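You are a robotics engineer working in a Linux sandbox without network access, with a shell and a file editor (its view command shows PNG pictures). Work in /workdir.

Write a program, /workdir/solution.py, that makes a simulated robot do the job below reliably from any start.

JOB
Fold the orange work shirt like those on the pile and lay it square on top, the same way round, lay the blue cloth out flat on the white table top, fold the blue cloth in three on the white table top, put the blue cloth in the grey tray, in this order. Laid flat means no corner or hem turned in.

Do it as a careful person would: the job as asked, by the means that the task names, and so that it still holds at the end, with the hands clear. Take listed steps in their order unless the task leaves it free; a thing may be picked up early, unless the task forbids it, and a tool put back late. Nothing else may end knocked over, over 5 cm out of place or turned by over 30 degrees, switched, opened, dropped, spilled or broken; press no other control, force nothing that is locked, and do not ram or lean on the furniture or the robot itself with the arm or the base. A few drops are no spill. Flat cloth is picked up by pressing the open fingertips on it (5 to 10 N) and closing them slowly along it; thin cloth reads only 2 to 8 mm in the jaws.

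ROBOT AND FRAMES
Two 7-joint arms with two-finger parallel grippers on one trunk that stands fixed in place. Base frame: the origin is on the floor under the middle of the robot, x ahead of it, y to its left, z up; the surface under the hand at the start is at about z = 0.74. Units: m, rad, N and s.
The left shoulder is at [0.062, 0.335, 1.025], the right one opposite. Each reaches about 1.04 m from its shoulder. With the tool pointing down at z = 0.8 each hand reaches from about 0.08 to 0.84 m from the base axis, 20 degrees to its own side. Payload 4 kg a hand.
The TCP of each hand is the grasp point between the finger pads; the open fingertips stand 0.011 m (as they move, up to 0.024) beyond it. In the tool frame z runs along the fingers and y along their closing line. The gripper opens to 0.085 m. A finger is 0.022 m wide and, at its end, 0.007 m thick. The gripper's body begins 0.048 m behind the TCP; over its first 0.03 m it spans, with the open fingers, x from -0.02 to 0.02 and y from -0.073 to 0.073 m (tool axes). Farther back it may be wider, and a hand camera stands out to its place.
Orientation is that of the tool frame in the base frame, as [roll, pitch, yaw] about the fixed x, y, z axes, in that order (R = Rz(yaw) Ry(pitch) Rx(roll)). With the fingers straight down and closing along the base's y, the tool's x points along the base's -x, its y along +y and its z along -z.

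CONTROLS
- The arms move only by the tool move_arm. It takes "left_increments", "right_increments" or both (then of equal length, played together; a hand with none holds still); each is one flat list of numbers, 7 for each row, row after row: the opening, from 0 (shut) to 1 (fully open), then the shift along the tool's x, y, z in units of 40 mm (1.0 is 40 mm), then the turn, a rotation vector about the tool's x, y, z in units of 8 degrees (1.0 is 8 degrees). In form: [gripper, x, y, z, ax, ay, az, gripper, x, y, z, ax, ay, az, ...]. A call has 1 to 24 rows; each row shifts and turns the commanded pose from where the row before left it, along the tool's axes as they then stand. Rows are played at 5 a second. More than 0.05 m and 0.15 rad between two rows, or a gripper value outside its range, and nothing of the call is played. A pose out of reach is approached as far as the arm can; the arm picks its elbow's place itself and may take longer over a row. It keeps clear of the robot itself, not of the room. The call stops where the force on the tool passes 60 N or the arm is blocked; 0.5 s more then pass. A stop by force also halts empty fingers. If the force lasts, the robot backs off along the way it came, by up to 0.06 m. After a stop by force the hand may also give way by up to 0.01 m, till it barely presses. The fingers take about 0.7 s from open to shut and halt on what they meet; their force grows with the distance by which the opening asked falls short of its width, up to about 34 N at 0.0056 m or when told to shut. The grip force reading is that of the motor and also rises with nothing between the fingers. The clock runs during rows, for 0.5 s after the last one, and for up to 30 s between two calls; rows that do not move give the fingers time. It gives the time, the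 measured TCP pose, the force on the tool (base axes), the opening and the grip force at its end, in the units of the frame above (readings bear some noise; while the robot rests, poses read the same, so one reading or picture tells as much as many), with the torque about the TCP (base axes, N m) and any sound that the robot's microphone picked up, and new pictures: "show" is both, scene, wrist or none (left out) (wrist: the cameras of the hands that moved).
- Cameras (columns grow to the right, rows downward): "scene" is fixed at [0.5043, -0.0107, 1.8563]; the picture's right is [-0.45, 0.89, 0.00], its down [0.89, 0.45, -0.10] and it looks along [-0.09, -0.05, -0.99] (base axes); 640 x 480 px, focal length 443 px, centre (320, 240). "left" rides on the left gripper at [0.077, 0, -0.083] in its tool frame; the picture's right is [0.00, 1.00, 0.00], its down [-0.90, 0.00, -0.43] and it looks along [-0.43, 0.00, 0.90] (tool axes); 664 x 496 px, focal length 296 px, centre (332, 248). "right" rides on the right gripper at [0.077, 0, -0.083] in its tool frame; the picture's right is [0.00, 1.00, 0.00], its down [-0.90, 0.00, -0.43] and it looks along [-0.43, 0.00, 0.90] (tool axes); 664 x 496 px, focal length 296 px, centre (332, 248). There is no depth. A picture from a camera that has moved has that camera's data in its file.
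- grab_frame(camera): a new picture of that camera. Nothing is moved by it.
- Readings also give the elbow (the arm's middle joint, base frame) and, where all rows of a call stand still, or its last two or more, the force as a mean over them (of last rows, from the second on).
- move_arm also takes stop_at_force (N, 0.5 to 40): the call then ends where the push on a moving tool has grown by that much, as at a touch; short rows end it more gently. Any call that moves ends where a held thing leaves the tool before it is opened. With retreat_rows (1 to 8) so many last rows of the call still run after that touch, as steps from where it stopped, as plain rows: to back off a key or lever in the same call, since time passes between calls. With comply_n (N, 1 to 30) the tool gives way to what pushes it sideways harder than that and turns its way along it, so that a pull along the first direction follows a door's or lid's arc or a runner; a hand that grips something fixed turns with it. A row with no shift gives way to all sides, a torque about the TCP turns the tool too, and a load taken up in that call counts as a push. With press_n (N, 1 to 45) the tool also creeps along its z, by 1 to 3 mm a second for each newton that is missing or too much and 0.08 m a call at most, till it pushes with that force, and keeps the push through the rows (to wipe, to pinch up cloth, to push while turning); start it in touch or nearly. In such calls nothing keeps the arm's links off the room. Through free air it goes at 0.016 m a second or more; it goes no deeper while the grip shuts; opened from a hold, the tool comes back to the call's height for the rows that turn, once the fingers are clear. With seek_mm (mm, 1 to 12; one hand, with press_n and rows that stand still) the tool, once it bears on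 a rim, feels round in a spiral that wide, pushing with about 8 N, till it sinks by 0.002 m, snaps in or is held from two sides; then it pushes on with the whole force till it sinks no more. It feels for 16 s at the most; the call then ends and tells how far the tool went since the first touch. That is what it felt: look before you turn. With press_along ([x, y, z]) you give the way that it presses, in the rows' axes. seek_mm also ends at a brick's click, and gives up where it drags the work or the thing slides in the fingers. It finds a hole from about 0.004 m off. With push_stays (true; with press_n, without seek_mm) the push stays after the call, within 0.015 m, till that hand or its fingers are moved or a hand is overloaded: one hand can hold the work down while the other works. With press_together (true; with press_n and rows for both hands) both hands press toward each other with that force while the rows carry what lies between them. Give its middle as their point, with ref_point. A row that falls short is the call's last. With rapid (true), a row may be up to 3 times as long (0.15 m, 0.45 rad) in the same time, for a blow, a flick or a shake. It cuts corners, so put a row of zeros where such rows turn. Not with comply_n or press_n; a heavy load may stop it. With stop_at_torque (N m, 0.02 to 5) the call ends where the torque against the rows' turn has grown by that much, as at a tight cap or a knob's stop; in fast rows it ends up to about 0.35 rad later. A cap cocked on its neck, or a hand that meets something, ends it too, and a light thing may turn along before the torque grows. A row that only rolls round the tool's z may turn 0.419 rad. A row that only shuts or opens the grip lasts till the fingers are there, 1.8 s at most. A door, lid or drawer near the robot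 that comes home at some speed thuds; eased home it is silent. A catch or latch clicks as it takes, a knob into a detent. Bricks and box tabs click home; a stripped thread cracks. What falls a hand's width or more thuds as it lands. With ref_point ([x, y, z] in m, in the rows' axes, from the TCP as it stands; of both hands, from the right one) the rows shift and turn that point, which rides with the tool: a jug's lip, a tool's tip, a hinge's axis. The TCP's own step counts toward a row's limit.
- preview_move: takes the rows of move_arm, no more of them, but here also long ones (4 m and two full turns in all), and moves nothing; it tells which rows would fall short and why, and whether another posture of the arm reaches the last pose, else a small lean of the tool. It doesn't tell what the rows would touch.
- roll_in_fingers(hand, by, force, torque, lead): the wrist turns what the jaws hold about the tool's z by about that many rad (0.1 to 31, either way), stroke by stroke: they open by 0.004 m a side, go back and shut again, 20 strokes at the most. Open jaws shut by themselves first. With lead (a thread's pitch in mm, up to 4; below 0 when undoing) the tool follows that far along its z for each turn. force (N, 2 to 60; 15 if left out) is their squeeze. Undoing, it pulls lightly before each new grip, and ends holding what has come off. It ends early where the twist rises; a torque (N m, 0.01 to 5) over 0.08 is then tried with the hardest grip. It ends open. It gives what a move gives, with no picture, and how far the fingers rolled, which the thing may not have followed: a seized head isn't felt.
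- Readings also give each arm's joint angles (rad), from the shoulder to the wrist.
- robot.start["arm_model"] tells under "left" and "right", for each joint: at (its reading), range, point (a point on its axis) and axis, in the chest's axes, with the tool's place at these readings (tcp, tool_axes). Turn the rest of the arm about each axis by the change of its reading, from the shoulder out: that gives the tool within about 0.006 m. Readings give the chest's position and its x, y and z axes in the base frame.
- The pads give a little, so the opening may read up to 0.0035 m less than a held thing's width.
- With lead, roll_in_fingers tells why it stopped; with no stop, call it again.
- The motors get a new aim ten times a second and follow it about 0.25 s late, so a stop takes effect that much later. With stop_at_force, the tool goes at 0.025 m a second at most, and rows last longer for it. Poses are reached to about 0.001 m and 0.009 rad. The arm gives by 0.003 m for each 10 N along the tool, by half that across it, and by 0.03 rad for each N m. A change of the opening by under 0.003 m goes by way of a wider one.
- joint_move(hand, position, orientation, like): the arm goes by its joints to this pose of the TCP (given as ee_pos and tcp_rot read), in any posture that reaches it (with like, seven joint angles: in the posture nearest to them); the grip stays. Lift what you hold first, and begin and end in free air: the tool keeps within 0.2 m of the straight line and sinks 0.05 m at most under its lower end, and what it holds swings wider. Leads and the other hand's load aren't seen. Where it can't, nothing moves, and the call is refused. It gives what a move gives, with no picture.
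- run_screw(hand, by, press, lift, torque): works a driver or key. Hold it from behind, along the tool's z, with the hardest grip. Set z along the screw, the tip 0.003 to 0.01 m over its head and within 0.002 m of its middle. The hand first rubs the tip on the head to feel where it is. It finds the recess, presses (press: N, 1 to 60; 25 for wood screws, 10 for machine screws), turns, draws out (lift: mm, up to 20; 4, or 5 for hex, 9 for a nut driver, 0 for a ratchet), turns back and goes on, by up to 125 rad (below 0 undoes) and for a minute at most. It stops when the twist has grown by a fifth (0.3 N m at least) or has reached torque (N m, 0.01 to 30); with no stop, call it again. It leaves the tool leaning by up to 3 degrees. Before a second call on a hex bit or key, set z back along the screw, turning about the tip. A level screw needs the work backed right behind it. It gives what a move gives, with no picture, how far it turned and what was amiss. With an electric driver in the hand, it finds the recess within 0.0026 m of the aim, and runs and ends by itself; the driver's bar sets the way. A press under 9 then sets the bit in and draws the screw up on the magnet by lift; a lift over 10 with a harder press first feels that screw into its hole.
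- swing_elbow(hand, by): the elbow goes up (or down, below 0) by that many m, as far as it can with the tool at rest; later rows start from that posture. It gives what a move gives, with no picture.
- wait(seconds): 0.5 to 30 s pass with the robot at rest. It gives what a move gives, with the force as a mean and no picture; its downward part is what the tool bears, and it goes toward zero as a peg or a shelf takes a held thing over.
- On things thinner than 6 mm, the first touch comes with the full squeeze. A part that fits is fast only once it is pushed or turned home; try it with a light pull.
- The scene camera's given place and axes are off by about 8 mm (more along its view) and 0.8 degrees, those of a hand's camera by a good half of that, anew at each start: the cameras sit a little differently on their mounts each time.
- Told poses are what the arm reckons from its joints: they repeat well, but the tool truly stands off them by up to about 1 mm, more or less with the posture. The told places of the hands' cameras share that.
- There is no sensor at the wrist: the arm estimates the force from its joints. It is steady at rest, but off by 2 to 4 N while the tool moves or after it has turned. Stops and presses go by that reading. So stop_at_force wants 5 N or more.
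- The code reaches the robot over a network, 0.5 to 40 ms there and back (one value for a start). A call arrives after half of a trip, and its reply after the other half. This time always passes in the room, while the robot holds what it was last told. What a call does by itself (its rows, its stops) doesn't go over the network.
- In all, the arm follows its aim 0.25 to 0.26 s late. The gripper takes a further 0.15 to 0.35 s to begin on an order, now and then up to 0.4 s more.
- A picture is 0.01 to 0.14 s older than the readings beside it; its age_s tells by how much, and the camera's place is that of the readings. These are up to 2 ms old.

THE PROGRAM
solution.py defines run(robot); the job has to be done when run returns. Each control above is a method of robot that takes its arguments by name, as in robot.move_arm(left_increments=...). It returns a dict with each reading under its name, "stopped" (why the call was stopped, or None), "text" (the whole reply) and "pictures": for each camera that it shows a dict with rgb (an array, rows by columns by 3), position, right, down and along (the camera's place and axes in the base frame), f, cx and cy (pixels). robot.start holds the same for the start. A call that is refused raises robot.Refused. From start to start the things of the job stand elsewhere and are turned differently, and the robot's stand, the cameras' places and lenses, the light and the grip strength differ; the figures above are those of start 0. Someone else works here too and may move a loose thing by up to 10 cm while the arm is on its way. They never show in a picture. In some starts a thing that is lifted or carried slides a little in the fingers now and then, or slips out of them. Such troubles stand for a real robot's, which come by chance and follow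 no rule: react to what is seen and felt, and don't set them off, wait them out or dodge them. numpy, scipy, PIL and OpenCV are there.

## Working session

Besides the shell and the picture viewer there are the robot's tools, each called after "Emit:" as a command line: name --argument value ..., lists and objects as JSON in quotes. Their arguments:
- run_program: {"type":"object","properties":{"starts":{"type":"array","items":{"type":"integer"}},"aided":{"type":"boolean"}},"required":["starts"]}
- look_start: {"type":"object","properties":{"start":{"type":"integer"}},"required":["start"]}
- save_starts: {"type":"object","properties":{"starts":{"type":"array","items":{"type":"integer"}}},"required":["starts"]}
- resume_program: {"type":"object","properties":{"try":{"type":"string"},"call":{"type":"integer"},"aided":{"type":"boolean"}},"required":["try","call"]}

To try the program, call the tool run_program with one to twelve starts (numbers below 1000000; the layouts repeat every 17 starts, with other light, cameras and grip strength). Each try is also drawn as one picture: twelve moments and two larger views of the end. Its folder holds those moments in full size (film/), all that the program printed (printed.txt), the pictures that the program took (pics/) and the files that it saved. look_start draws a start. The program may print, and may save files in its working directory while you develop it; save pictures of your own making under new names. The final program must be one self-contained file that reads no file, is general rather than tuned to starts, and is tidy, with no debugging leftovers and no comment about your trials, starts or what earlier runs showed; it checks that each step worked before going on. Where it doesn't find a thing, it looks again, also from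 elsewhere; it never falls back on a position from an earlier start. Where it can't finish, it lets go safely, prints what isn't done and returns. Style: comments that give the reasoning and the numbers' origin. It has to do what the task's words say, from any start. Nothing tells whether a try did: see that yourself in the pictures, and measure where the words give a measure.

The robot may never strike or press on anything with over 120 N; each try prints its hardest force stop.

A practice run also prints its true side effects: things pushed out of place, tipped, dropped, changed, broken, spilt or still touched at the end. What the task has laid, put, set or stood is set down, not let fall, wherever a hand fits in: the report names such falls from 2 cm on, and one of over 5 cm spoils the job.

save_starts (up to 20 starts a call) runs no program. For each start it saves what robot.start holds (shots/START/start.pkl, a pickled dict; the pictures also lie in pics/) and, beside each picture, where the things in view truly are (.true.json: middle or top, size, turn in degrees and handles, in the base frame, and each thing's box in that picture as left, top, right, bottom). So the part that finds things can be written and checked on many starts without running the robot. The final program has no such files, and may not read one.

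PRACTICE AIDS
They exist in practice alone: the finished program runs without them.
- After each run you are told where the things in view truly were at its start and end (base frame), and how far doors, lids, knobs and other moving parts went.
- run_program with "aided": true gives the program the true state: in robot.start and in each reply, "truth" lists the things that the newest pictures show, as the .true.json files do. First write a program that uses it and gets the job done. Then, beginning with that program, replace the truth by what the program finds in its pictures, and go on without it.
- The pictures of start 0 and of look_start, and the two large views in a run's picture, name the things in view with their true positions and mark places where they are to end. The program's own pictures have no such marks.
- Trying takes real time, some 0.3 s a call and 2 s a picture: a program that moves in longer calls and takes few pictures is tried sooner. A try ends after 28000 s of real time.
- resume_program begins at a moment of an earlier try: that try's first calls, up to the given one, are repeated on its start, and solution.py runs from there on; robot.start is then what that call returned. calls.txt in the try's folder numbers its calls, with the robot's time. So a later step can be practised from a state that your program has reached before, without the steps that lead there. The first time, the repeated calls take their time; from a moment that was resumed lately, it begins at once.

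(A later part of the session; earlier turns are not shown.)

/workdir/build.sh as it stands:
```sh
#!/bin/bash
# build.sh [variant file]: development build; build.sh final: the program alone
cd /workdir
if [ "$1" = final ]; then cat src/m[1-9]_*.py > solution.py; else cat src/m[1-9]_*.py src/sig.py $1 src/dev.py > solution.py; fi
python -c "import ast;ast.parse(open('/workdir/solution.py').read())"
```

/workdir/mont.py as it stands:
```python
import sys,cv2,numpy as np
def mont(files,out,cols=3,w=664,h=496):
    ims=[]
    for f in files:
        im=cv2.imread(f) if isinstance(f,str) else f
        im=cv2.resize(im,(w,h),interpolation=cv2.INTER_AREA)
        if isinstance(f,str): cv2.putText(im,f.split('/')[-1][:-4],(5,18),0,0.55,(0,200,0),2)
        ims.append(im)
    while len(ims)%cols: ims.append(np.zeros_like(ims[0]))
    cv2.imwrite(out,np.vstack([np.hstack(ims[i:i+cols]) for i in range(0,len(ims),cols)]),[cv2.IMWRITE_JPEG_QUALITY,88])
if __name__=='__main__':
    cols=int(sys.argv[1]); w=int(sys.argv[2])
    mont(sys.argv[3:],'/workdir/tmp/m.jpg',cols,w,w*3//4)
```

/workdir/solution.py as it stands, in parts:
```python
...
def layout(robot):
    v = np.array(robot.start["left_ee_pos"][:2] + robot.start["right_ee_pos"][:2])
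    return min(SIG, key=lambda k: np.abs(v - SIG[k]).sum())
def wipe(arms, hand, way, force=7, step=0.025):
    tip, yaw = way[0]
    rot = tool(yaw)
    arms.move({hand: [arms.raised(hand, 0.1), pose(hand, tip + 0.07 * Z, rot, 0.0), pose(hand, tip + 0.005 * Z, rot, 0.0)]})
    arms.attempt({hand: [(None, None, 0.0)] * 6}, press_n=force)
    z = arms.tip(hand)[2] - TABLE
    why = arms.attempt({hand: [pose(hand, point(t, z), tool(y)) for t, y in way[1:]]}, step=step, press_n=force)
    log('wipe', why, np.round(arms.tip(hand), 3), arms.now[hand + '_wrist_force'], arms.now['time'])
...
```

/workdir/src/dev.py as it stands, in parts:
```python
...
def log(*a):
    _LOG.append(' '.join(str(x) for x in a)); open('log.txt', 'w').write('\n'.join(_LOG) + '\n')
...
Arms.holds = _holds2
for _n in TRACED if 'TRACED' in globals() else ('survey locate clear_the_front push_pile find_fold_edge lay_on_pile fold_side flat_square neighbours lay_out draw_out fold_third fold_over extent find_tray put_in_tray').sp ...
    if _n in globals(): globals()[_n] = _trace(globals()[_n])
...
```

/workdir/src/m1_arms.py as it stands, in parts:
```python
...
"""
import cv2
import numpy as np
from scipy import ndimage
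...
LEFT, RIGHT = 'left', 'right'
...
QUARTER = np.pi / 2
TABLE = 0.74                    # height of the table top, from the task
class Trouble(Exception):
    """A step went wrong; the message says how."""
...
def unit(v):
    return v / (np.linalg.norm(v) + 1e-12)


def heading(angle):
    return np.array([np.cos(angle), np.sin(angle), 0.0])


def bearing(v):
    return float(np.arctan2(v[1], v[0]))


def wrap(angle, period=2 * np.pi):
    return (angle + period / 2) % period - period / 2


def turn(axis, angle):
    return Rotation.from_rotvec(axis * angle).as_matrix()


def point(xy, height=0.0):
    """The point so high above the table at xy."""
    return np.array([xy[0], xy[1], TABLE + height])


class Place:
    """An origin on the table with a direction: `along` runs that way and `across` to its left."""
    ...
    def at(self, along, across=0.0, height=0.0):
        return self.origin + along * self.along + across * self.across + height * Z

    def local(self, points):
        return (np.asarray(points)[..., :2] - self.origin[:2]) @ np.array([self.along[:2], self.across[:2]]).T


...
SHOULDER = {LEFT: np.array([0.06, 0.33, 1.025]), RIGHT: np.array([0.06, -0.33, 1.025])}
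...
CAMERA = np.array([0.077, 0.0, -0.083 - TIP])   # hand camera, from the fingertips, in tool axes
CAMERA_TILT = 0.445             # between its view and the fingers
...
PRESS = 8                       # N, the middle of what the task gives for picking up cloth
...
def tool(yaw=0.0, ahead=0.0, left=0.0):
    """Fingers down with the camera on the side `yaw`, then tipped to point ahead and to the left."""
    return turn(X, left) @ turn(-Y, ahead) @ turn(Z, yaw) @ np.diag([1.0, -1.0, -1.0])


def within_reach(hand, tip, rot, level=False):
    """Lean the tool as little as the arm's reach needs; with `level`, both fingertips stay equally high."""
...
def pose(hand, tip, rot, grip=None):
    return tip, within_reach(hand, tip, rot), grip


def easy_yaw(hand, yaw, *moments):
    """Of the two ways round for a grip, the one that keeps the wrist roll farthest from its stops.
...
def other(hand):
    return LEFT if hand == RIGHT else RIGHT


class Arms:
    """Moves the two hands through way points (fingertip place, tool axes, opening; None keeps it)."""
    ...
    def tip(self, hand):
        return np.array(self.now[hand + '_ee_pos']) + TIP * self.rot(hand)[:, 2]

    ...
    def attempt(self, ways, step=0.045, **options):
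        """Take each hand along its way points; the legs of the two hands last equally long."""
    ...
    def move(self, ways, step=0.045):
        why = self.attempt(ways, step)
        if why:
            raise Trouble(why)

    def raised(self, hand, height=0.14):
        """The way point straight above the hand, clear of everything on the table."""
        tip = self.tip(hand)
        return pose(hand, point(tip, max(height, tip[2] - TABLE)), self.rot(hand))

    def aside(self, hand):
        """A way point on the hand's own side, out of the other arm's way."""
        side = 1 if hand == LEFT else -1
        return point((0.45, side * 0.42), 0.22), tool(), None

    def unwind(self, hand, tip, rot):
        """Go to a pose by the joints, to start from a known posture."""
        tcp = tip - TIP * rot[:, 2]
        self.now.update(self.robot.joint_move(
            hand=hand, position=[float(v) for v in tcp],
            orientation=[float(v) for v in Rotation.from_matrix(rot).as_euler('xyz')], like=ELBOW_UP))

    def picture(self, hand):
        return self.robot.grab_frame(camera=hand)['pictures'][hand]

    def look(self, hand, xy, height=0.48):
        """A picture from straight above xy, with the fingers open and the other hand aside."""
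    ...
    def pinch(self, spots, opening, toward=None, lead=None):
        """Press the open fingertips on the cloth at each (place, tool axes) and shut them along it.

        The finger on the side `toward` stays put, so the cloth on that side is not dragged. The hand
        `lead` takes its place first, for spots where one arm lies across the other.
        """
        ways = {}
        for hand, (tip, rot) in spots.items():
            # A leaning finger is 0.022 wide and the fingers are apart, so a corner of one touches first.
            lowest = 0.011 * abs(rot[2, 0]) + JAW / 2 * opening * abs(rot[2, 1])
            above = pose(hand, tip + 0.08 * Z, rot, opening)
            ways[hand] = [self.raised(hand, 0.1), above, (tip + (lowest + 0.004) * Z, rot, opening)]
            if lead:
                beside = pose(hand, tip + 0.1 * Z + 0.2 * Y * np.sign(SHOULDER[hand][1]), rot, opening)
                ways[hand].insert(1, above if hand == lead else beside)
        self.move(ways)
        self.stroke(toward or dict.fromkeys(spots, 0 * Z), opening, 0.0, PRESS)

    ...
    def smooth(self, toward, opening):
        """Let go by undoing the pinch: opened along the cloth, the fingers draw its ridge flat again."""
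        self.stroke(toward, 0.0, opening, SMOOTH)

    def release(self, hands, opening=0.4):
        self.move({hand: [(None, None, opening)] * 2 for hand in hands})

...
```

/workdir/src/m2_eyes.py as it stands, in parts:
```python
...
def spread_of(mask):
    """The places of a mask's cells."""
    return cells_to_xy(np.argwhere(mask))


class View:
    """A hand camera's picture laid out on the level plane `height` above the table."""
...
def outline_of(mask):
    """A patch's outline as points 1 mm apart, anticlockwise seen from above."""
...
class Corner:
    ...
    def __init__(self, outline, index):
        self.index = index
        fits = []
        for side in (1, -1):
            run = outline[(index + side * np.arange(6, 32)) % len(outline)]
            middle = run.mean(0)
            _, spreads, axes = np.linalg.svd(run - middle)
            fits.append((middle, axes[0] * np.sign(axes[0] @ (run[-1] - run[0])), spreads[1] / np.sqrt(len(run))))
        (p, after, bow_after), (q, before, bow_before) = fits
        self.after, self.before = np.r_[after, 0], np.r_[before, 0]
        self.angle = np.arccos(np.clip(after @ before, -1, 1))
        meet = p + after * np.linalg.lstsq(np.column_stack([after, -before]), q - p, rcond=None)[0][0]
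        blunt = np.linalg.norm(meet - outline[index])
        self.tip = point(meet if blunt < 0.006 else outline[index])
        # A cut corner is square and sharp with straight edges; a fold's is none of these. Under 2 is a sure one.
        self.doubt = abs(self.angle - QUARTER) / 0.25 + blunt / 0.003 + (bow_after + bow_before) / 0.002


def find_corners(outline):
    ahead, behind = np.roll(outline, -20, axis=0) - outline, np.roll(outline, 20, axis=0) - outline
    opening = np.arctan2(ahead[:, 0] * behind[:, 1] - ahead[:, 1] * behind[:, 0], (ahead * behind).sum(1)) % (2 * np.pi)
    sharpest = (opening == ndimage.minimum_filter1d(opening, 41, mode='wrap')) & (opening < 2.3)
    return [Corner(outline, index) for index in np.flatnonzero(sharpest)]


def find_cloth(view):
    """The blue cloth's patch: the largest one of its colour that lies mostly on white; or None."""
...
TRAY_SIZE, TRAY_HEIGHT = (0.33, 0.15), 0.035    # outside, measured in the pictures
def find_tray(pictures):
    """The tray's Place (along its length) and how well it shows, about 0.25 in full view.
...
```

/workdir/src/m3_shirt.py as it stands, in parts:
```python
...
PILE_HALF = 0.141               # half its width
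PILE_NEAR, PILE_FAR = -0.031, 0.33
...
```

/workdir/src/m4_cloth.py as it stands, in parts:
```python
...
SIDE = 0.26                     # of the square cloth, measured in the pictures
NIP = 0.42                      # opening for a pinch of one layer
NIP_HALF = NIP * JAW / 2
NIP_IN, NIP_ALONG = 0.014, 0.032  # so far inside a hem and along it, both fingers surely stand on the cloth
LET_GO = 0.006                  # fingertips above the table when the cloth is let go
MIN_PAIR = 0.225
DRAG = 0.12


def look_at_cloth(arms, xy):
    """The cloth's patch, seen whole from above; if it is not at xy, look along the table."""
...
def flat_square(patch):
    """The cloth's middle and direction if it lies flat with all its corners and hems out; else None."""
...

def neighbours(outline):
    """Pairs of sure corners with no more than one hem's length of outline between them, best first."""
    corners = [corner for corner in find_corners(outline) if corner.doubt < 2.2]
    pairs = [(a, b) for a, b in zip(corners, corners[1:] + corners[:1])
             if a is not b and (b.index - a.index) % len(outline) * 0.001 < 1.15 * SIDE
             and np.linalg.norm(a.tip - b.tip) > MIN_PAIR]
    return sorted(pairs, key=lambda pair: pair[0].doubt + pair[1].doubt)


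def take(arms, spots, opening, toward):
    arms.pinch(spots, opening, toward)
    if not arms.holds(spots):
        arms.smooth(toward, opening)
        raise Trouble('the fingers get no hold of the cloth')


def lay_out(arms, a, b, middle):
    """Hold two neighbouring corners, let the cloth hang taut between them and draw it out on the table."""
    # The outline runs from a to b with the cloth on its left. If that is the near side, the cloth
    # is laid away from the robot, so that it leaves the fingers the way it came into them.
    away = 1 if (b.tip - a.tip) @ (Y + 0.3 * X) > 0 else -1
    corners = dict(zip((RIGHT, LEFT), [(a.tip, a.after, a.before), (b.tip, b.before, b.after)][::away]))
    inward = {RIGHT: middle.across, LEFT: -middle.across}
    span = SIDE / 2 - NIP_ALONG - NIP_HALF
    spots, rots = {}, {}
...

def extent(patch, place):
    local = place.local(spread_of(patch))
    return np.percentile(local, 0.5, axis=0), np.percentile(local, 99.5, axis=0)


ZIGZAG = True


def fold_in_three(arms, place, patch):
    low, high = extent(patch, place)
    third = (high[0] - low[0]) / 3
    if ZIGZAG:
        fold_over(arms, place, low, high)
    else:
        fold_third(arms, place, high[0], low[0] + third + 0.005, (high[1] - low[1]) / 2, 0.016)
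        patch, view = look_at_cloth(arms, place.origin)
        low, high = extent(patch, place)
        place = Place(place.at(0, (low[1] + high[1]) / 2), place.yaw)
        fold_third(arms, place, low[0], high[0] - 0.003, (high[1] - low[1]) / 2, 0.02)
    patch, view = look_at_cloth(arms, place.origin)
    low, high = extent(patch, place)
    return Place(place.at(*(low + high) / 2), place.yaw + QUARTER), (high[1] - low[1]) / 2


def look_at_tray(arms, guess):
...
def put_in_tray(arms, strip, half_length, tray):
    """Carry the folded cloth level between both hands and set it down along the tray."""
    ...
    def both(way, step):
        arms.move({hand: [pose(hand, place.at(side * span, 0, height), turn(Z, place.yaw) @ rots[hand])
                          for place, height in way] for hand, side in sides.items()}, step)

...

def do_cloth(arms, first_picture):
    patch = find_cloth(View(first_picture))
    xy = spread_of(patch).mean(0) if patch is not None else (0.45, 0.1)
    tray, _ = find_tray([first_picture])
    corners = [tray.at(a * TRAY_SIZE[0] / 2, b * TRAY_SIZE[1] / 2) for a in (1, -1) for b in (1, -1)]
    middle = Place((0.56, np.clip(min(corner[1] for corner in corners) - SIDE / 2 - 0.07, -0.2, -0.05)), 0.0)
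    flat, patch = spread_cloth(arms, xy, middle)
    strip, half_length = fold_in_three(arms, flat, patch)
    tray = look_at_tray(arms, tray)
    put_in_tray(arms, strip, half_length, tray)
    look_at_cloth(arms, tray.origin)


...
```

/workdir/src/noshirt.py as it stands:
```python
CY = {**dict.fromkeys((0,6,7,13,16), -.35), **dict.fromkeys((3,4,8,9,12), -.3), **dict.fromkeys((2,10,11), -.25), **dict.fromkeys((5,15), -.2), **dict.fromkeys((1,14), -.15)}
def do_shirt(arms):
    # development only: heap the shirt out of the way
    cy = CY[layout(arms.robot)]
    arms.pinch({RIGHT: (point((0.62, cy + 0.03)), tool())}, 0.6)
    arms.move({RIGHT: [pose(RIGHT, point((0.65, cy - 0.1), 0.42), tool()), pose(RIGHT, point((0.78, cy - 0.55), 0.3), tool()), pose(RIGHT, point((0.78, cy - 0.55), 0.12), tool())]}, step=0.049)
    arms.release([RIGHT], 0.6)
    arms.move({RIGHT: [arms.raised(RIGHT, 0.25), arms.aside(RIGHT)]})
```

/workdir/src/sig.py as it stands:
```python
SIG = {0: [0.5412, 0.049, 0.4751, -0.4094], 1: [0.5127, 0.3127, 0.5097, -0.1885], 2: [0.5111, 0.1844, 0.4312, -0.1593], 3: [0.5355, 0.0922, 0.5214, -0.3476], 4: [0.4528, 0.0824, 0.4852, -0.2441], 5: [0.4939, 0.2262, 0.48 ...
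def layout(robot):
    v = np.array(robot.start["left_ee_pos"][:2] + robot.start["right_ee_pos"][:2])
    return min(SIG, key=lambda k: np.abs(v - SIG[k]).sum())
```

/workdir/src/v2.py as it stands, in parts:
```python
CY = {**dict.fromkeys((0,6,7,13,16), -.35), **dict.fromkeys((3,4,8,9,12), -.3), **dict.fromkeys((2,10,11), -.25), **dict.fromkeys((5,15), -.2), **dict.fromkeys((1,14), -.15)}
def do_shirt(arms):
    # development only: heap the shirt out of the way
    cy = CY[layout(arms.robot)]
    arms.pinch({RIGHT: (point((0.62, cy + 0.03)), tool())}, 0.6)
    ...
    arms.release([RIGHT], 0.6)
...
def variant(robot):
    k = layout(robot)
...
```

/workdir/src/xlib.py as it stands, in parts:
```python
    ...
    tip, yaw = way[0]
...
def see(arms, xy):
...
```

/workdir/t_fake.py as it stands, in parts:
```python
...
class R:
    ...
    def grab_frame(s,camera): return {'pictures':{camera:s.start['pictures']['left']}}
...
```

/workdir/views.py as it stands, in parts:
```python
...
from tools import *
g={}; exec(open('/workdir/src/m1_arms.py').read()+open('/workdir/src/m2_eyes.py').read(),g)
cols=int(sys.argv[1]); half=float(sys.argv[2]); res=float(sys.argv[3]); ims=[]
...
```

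Emit:
resume_program --try "013_start3" --call 10 --aided true

```text
start 3: the program ran to its end; ended at 57 s after 8 calls; force stops 0; side effects: none; picture: runs/019_start3/film.png
truly, at the start (base frame, m): orange work shirt middle [0.645, -0.3, 0.742], its own corners (two of the hem, then the upper outer ends) [[0.278, -0.051, 0.742], [0.278, -0.549, 0.742], [0.827, -0.662, 0.741], [0.827, 0.062, 0.741]], the middle of its top edge [0.959, -0.3, 0.742], 100% lying open; blue cloth middle [0.419, 0.107, 0.753], its own corners [[0.337, 0.182, 0.742], [0.384, 0.105, 0.741], [0.396, -0.016, 0.741], [0.552, 0.087, 0.741]], 43% lying open; white table top top [0.63, -0.3, 0.74], turned -90.0 degrees; wash tray top [0.714, 0.315, 0.744], turned 138.0 degrees; grey tray middle [0.714, 0.315, 0.757], turned 138.0 degrees
truly, at the end (base frame, m): blue cloth middle [0.58, -0.098, 0.741], its own corners [[0.763, -0.08, 0.741], [0.56, 0.082, 0.741], [0.394, -0.114, 0.741], [0.594, -0.285, 0.741]], 100% lying open; white table top top [0.63, -0.3, 0.74], turned -90.0 degrees; wash tray top [0.714, 0.315, 0.744], turned 138.0 degrees; grey tray middle [0.714, 0.315, 0.757], turned 138.0 degrees
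```

```bash
cd /workdir; cat src/xlib.py - > tmp/x.py <<'E'
def experiment(robot):
    _A['cloth'] = True
    arms = Arms(robot)
    # pinch inside the flap, lift with the outer part raised, then come down moving inward
    inw = Y; edge = point((0.552, -0.238))
    t = edge + 0.06 * inw
    rot = tool(0)
    arms.pinch({RIGHT: (t, rot)}, 0.42, {RIGHT: inw})
    t = arms.tip(RIGHT)
    arms.move({RIGHT: [(t + 0.06 * Z + 0.02 * inw, turn(X, -0.5) @ rot, None)] * 3}, step=0.02)
    arms.picture(RIGHT); robot.grab_frame(camera='scene')
    arms.move({RIGHT: [(t + 0.03 * Z - 0.04 * inw, turn(X, -0.3) @ rot, None), (t + 0.004 * Z - 0.005 * inw, rot, None)]}, step=0.012)
    arms.smooth({RIGHT: inw}, 0.42)
    see(arms, (0.54, -0.07))
E
./build.sh tmp/x.py
```

```text
(no output)
```

Emit:
resume_program --try "013_start3" --call 17 --aided true

```text
start 3: the program ran to its end; ended at 76 s after 9 calls; force stops 0; side effects: none; picture: runs/020_start3/film.png
truly, at the start (base frame, m): orange work shirt middle [0.645, -0.3, 0.742], its own corners (two of the hem, then the upper outer ends) [[0.278, -0.051, 0.742], [0.278, -0.549, 0.742], [0.827, -0.662, 0.741], [0.827, 0.062, 0.741]], the middle of its top edge [0.959, -0.3, 0.742], 100% lying open; blue cloth middle [0.419, 0.107, 0.753], its own corners [[0.337, 0.182, 0.742], [0.384, 0.105, 0.741], [0.396, -0.016, 0.741], [0.552, 0.087, 0.741]], 43% lying open; white table top top [0.63, -0.3, 0.74], turned -90.0 degrees; wash tray top [0.714, 0.315, 0.744], turned 138.0 degrees; grey tray middle [0.714, 0.315, 0.757], turned 138.0 degrees
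truly, at the end (base frame, m): blue cloth middle [0.55, -0.131, 0.743], its own corners [[0.733, -0.128, 0.741], [0.539, 0.04, 0.741], [0.365, -0.141, 0.741], [0.548, -0.201, 0.741]], 84% lying open; white table top top [0.63, -0.3, 0.74], turned -90.0 degrees; wash tray top [0.714, 0.315, 0.744], turned 138.0 degrees; grey tray middle [0.714, 0.315, 0.757], turned 138.0 degrees
```

```bash
cd /workdir; cat runs/019_start3/log.txt runs/020_start3/log.txt | cut -c1-220; python views.py 2 0.22 0.0011 019/3/v02 020/3/v03; cp tmp/m.jpg tmp/a.jpg; python mont.py 3 600 tmp/a.jpg runs/020_start3/v01.png runs/020_start3/v02.png
```

```text
  v01 l CLOTH own[[0.337,0.182,0.742],[0.384,0.105,0.741],[0.396,-0.016,0.741],[0.552,0.087,0.741]] top0.794 open0.43
corners (C(0.342,0.153,5.5),C(0.343,0.123,13.4),C(0.379,0.062,3.2),C(0.398,-0.011,1.1),C(0.552,0.094,0.9)) area 0.439
wipe None [ 0.6   -0.264  0.742] [1.3, 4.6, 7.4] 52.5
  v02 r CLOTH own[[0.763,-0.08,0.741],[0.56,0.082,0.741],[0.394,-0.114,0.741],[0.594,-0.285,0.741]] top0.745 open1.0 tray[0.714,0.315]138.0
corners (C(0.590,-0.286,1.3),C(0.755,-0.082,1.0),C(0.556,0.074,1.4),C(0.393,-0.117,1.2)) area 0.988
real 26
  stroke 0.42>0.00 r[0.555, -0.161, 0.743] gap 2.0 3.3s
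  v01 r CLOTH own[[0.729,-0.067,0.741],[0.53,0.101,0.741],[0.361,-0.089,0.741],[0.547,-0.131,0.747]] top0.806 open0.82 tray[0.714,0.315]138.0
  v02 s CLOTH own[[0.729,-0.067,0.741],[0.53,0.101,0.741],[0.361,-0.089,0.741],[0.547,-0.131,0.747]] top0.806 open0.82 tray[0.714,0.315]138.0
  stroke 0.00>0.42 r[0.555, -0.184, 0.743] gap 35.6 3.4s
  v03 r CLOTH own[[0.733,-0.128,0.741],[0.539,0.04,0.741],[0.365,-0.141,0.741],[0.548,-0.201,0.741]] top0.773 open0.84 tray[0.714,0.315]138.0
corners (C(0.445,-0.219,3.6),C(0.651,-0.222,5.5),C(0.725,-0.130,1.1),C(0.534,0.034,1.4),C(0.363,-0.143,1.2)) area 0.839
real 41
```

View /workdir/tmp/m.jpg

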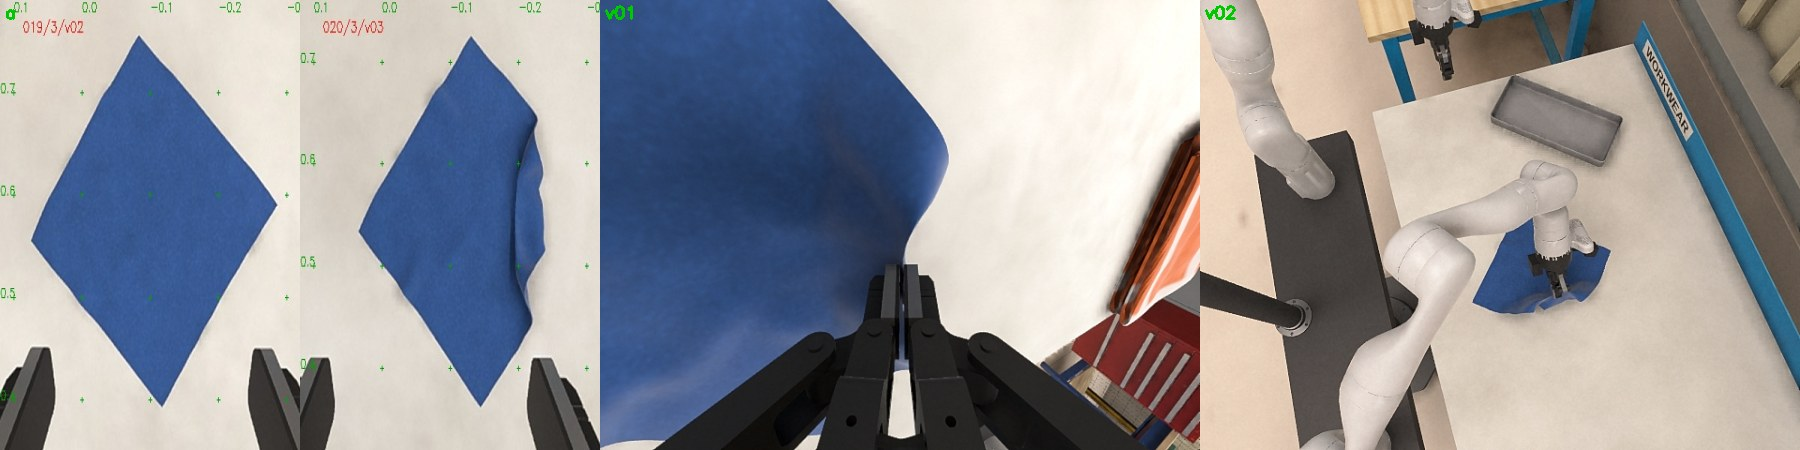

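```bash
cd /workdir; python - <<'E'
s=open('src/m1_arms.py').read()
i=s.index('    def release(self')
s=s[:i]+'''    def wipe(self, hand, way):
        """Press the shut fingertips on the cloth and draw it along the (place, tool yaw) way points."""
        tip, rot, _ = pose(hand, way[0][0], tool(way[0][1]))
        lowest = 0.011 * (abs(rot[2, 0]) + abs(rot[2, 1]))
        self.move({hand: [self.raised(hand, 0.1), (tip + 0.07 * Z, rot, 0.0), (tip + (lowest + 0.012) * Z, rot, 0.0),
                          (tip + (lowest + 0.005) * Z, rot, 0.0)]})
        why = self.attempt({hand: [(None, None, None)] * 6}, press_n=PRESS)
        height = self.tip(hand)[2] - TABLE
        why = why or self.attempt({hand: [pose(hand, point(xy, height), tool(yaw)) for xy, yaw in way[1:]]}, press_n=PRESS)
        if why:
            raise Trouble(why)

'''+s[i:]
s=s.replace("above, (tip + (lowest + 0.004) * Z, rot, opening)]","above, (tip + (lowest + 0.012) * Z, rot, opening),\n                          (tip + (lowest + 0.005) * Z, rot, opening)]")
open('src/m1_arms.py','w').write(s)

s=open('src/m4_cloth.py').read()
i=s.index('def neighbours'); j=s.index('def take(')
s=s[:i]+s[j:]
i=s.index('def lay_out'); j=s.index('def extent')
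s=s[:i]+'''def beyond(tray, points):
    """How far points lie outside the tray's outline."""
    return (np.abs(tray.local(points)) - np.array(TRAY_SIZE) / 2).max(-1)


class Bench:
    """The free part of the table between the pile and the tray, with the place where the cloth is folded."""

    def __init__(self, pile, tray):
        self.tray = tray
        self.near, self.right = pile.at(PILE_NEAR)[0], pile.origin[1] + PILE_HALF
        left = min(tray.at(a * TRAY_SIZE[0] / 2, b * TRAY_SIZE[1] / 2)[1] for a in (1, -1) for b in (1, -1))
        # However the cloth is turned, its corners then stay 0.05 off the tray and 0.08 off the table's edge.
        self.middle = point((self.near + DIAGONAL / 2 + 0.08, np.clip(left - DIAGONAL / 2 - 0.05, -0.2, -0.08)))

    def suits(self, flat):
        corners = np.array([flat.at(a * SIDE / 2, b * SIDE / 2) for a in (1, -1) for b in (1, -1)])
        return (np.linalg.norm(flat.origin - self.middle) < 0.08 and corners[:, 0].min() > self.near + 0.02
                and beyond(self.tray, corners).min() > 0.02)

    def plan_wipe(self, corner, least):
        """The cost, hand and way points of the best stroke from a corner that is at least so long.

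        It sets out along the diagonal, so that the cloth is only ever pulled, bends gently and runs
        straight again. The cloth trails behind and should end in the middle, square to the robot.
        """
        step, radius = 0.025, 0.09
        start = corner.tip + FINGER_IN * corner.inward
        plans = []
        for lead, bend, tail in itertools.product((0.025, 0.075), np.arange(-3, 3.1, 0.2), np.arange(0.075, 0.45, step)):
            run = np.arange(0, lead + abs(bend) * radius + tail, step)
            turned = np.sign(bend) * np.clip((run - lead) / radius, 0, abs(bend))
            course = bearing(-corner.inward) + turned
            path = start[:2] + step * np.cumsum(np.c_[np.cos(course), np.sin(course)] * (run > 0)[:, None], axis=0)
            reach, hand = min((np.linalg.norm(path - SHOULDER[hand][:2], axis=1).max(), hand) for hand in SHOULDER)
            faults = (reach - 0.8, self.near + 0.05 - path[:, 0].min(), self.right + 0.1 - path[:, 1].min(),
                      0.05 - beyond(self.tray, path[1:]).min(), least - run[-1])
            middle = point(path[-1]) - (DIAGONAL / 2 - FINGER_IN) * heading(course[-1])
            cost = (np.linalg.norm(middle - self.middle) + 0.03 * abs(wrap(course[-1] - QUARTER / 2, QUARTER))
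                    + 0.01 * abs(bend) + 0.2 * (0.075 - lead) + 3 * np.maximum(faults, 0).sum())
            # The hand turns with the stroke, about the middle of the wrist's range.
            yaws = bearing(self.middle - SHOULDER[hand]) + turned - bend / 2
            plans.append((cost, hand, list(zip(map(point, path), yaws))))
        return min(plans, key=lambda plan: plan[0])


DIAGONAL = SIDE * np.sqrt(2)
FINGER_IN = 0.024


def lift_and_trail(arms, tip, way, height, end):
    """Pinch the cloth, lift it until what lies behind hangs free, and lower it along `way` to `end`."""
    hand = RIGHT if max(tip[1], end[1]) < 0.2 else LEFT
    rot = tool(easy_yaw(hand, bearing(way) + QUARTER, (tip, 0), (end, 0)))
    arms.move({other(hand): [arms.raised(other(hand)), arms.aside(other(hand))]})
    take(arms, {hand: (tip, within_reach(hand, tip, rot, level=True))}, NIP, {hand: 0 * Z})
    # The last bit goes straight down, so that the cloth ahead of the fingers is not tucked under.
    arms.move({hand: [pose(hand, tip + height * Z, rot), pose(hand, end + height * (Z - way), rot),
                      pose(hand, end + 0.03 * Z, rot), pose(hand, end + LET_GO * Z, rot)]}, step=0.03)
    arms.smooth({hand: 0 * Z}, NIP)


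def turned_corner(outline, corners):
    """Of a cloth that is flat but for one corner: where that belongs, the way in from there, and its flap's depth."""
    for first, middle, last in itertools.permutations(corners, 3):
        sides = [first.tip - middle.tip, last.tip - middle.tip]
        if all(abs(np.linalg.norm(side) - SIDE) < 0.015 for side in sides) and abs(sides[0] @ sides[1]) < 0.12 * SIDE ** 2:
            tip, inward = middle.tip + sum(sides), -unit(sum(sides))
            depth = ((outline - tip[:2]) @ inward[:2]).min()
            if len(corners) == 3 and 0.008 < depth < 0.07:
                return tip, inward, depth
    return None


def let_go(arms):
    """Open both hands where they are and lift them clear."""
    arms.attempt({hand: [(None, None, max(0.5, arms.grip[hand]))] * 2 for hand in SHOULDER})
    arms.attempt({hand: [arms.raised(hand)] for hand in SHOULDER})


def spread_cloth(arms, xy, bench):
    """Draw the cloth over the table by its corners until it lies flat where it can be folded."""
    drawn = []
    for _ in range(10):
        patch, view = look_at_cloth(arms, xy)
        flat = flat_square(patch)
        if flat is not None and bench.suits(flat):
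            return flat, patch
        outline = outline_of(patch)
        corners = [corner for corner in find_corners(outline) if corner.doubt < 2.2]
        flap = turned_corner(outline, corners)
        fresh = [corner for corner in corners if not drawn or np.linalg.norm(corner.tip - drawn[-1]) > 0.08]
        try:
            if flap:
                # Dragging does not undo a flap. Lifted from inside, it falls open; the pleat left is drawn out next.
                tip, inward, depth = flap
                reach = 2 * depth + 0.035
                lift_and_trail(arms, tip + reach * inward, inward, reach + 0.01, tip + 1.6 * reach * inward)
                drawn = []
            elif fresh and (len(drawn) < 3 or flat is not None):
                # A stroke takes out the slack along its corner's diagonal.
                slack = {corner: DIAGONAL - np.ptp(outline @ corner.inward[:2]) for corner in fresh}
                plans = {corner: bench.plan_wipe(corner, 0.05 + 1.5 * slack[corner]) for corner in fresh}
                best = min(fresh, key=lambda corner: plans[corner][0] - PREFER * slack[corner] - FAR * corner.tip[0])
                _, hand, way = plans[best]
                if np.linalg.norm(arms.tip(other(hand)) - arms.aside(other(hand))[0]) > 0.05:
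                    arms.move({other(hand): [arms.raised(other(hand)), arms.aside(other(hand))]})
                arms.wipe(hand, way)
                drawn.append(way[-1][0])
                xy = bench.middle
            else:
                # Hung from its outermost point and trailed over the table, the cloth shows other corners.
                edge = corners[0].tip if corners else point(outline[np.argmax(np.linalg.norm(outline - outline.mean(0), axis=1))])
                way = unit(edge - point(outline.mean(0)))
                lift_and_trail(arms, edge - 0.04 * way, way, DIAGONAL, bench.middle + 0.14 * way)
                drawn, xy = [], bench.middle
        except Trouble as trouble:
            print(trouble)
            let_go(arms)
    raise Trouble('the cloth would not lie flat')


PREFER, FAR = 3, 0


def fold_over(arms, place, low, high):
    """Pinch up the line a third in from the far hem and carry it to the near hem: the middle third turns
    over on the near one, and the far third comes to lie on top of both."""
    third = (high[0] - low[0]) / 3
    across = {LEFT: high[1] - HEM_IN, RIGHT: low[1] + HEM_IN}

    def grip(hand, along, height):
        tip = place.at(along, across[hand], height)
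        return tip, within_reach(hand, tip, tool(place.yaw + (QUARTER if hand == LEFT else -QUARTER)), level=True)

    take(arms, {hand: grip(hand, high[0] - third, 0) for hand in across}, NIP, dict.fromkeys(across, -place.along))
    crease, radius = low[0] + third, third - NIP_HALF
    arc = [(0.8, 0.5), (0.4, 0.88), (-0.1, 0.98), (-0.6, 0.7), (-OVER, 0.2)]
    arms.move({hand: [(*grip(hand, crease + s * radius, h * radius), None) for s, h in arc] for hand in across}, step=0.02)
    arms.release(across, 0.25)


HEM_IN, OVER = 0.035, 1.0


'''+s[j:]
i=s.index('ZIGZAG = True'); j=s.index("    patch, view = look_at_cloth(arms, place.origin)\n    low, high = extent(patch, place)\n    return")
s=s[:i]+'''def fold_in_three(arms, place, patch):
    fold_over(arms, place, *extent(patch, place))
'''+s[j:]
i=s.index('def do_cloth')
s=s[:i]+'''def do_cloth(arms, pile):
    picture = arms.look(LEFT, (0.45, 0.24), 0.52)
    patch = find_cloth(View(picture))
    xy = spread_of(patch).mean(0) if patch is not None else (0.45, 0.1)
    tray, _ = find_tray([picture])
    flat, patch = spread_cloth(arms, xy, Bench(pile, tray))
    strip, half_length = fold_in_three(arms, flat, patch)
    tray = look_at_tray(arms, tray)
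    put_in_tray(arms, strip, half_length, tray)
    look_at_cloth(arms, tray.origin)


def run(robot):
    arms = Arms(robot)
    rot = tool(0, CAMERA_TILT + 0.2)
    for hand, y in ((LEFT, 0.27), (RIGHT, -0.47)):
        arms.unwind(hand, point((0.42, y), 0.55) - rot @ CAMERA, rot)
    try:
        do_cloth(arms, do_shirt(arms))
    except Trouble as trouble:
        print('Not done:', trouble)
        let_go(arms)
'''
s=s.replace("MIN_PAIR = 0.225\nDRAG = 0.12\n","").replace("NIP_IN, NIP_ALONG = 0.014, 0.032  # so far inside a hem and along it, both fingers surely stand on the cloth\n","")
open('src/m4_cloth.py','w').write(s)
s=open('src/m1_arms.py').read(); s=s.replace('"""\nimport cv2','"""\nimport itertools\n\nimport cv2'); open('src/m1_arms.py','w').write(s)
s=open('src/m2_eyes.py').read(); s=s.replace("        self.angle = np.arccos","        self.inward = unit(self.after + self.before)\n        self.angle = np.arccos"); open('src/m2_eyes.py','w').write(s)
s=open('src/m3_shirt.py').read(); s=s.rstrip()+"\n    return home\n\n\n"; open('src/m3_shirt.py','w').write(s)
s=open('src/dev.py').read(); s=s.replace("flat_square neighbours lay_out draw_out fold_third fold_over","flat_square lift_and_trail fold_over")
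s=s.replace("for _n in TRACED","""_wipe = Arms.wipe
def _wipe2(self, hand, way):
    _wipe(self, hand, way); log(f"[{self.now['time']:.0f}s c{_A['calls']}] wipe {hand[0]}", [np.round(w[0][:2], 2).tolist() for w in way[:-1:4] + way[-1:]])
Arms.wipe = _wipe2
for _n in TRACED""")
open('src/dev.py','w').write(s)
s=open('src/noshirt.py').read()
s+="    hem = {**dict.fromkeys((2,5,8,10,11,12,13), .228), **dict.fromkeys((14,15,16), .328)}.get(layout(arms.robot), .278)\n    return Place((hem + 0.005, cy - 0.436), 0.0)\n"
open('src/noshirt.py','w').write(s)
E
python - <<'E'
import json,glob
for s in range(13,17):
    for f in glob.glob(f'/workdir/shots/{s}/pics/*.true.json'):
        d=json.load(open(f))
        for x in d:
            if x['name']=='orange work shirt': h=x['own_corners'][0]
    print(s,h)
E
cat > t_plan.py <<'E'
from tools import *
import time
g={}; exec(open('solution.py').read(),g)
for s in (0,1,2,3,6,10,14,15):
    st=start(s); pic=st['pictures']['left']; v=g['View'](pic); patch=g['find_cloth'](v); o=g['outline_of'](patch)
    tray,_=g['find_tray']([pic]); cs=[c for c in g['find_corners'](o) if c.doubt<2.2]
    hem=o[:,0].min()-0.059; cy=o[:,1].min()-0.284; b=g['Bench'](g['Place']((hem+.005,cy-.436),0),tray)
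    for c in cs:
        sl=g['DIAGONAL']-np.ptp(o@c.inward[:2]); t=time.time(); cost,h,w=b.plan_wipe(c,0.05+1.5*sl)
        print(s,np.round(b.middle[:2],2),'slack %.3f cost %.3f'%(sl,cost),h,[np.round(x[0][:2],2).tolist() for x in w[:-1:4]+w[-1:]],round(time.time()-t,1))
E
cp src/noshirt.py src/v2.py; ./build.sh src/v2.py; python t_plan.py
```

```text
Traceback (most recent call last):
  File "<stdin>", line 6, in <module>
TypeError: string indices must be integers, not 'str'
Traceback (most recent call last):
  File "/workdir/t_plan.py", line 6, in <module>
    tray,_=g['find_tray']([pic]); cs=[c for c in g['find_corners'](o) if c.doubt<2.2]
           ~~~~~~~~~~~~~~^^^^^^^
  File "<string>", line 998, in g
KeyError: 'arms'
```

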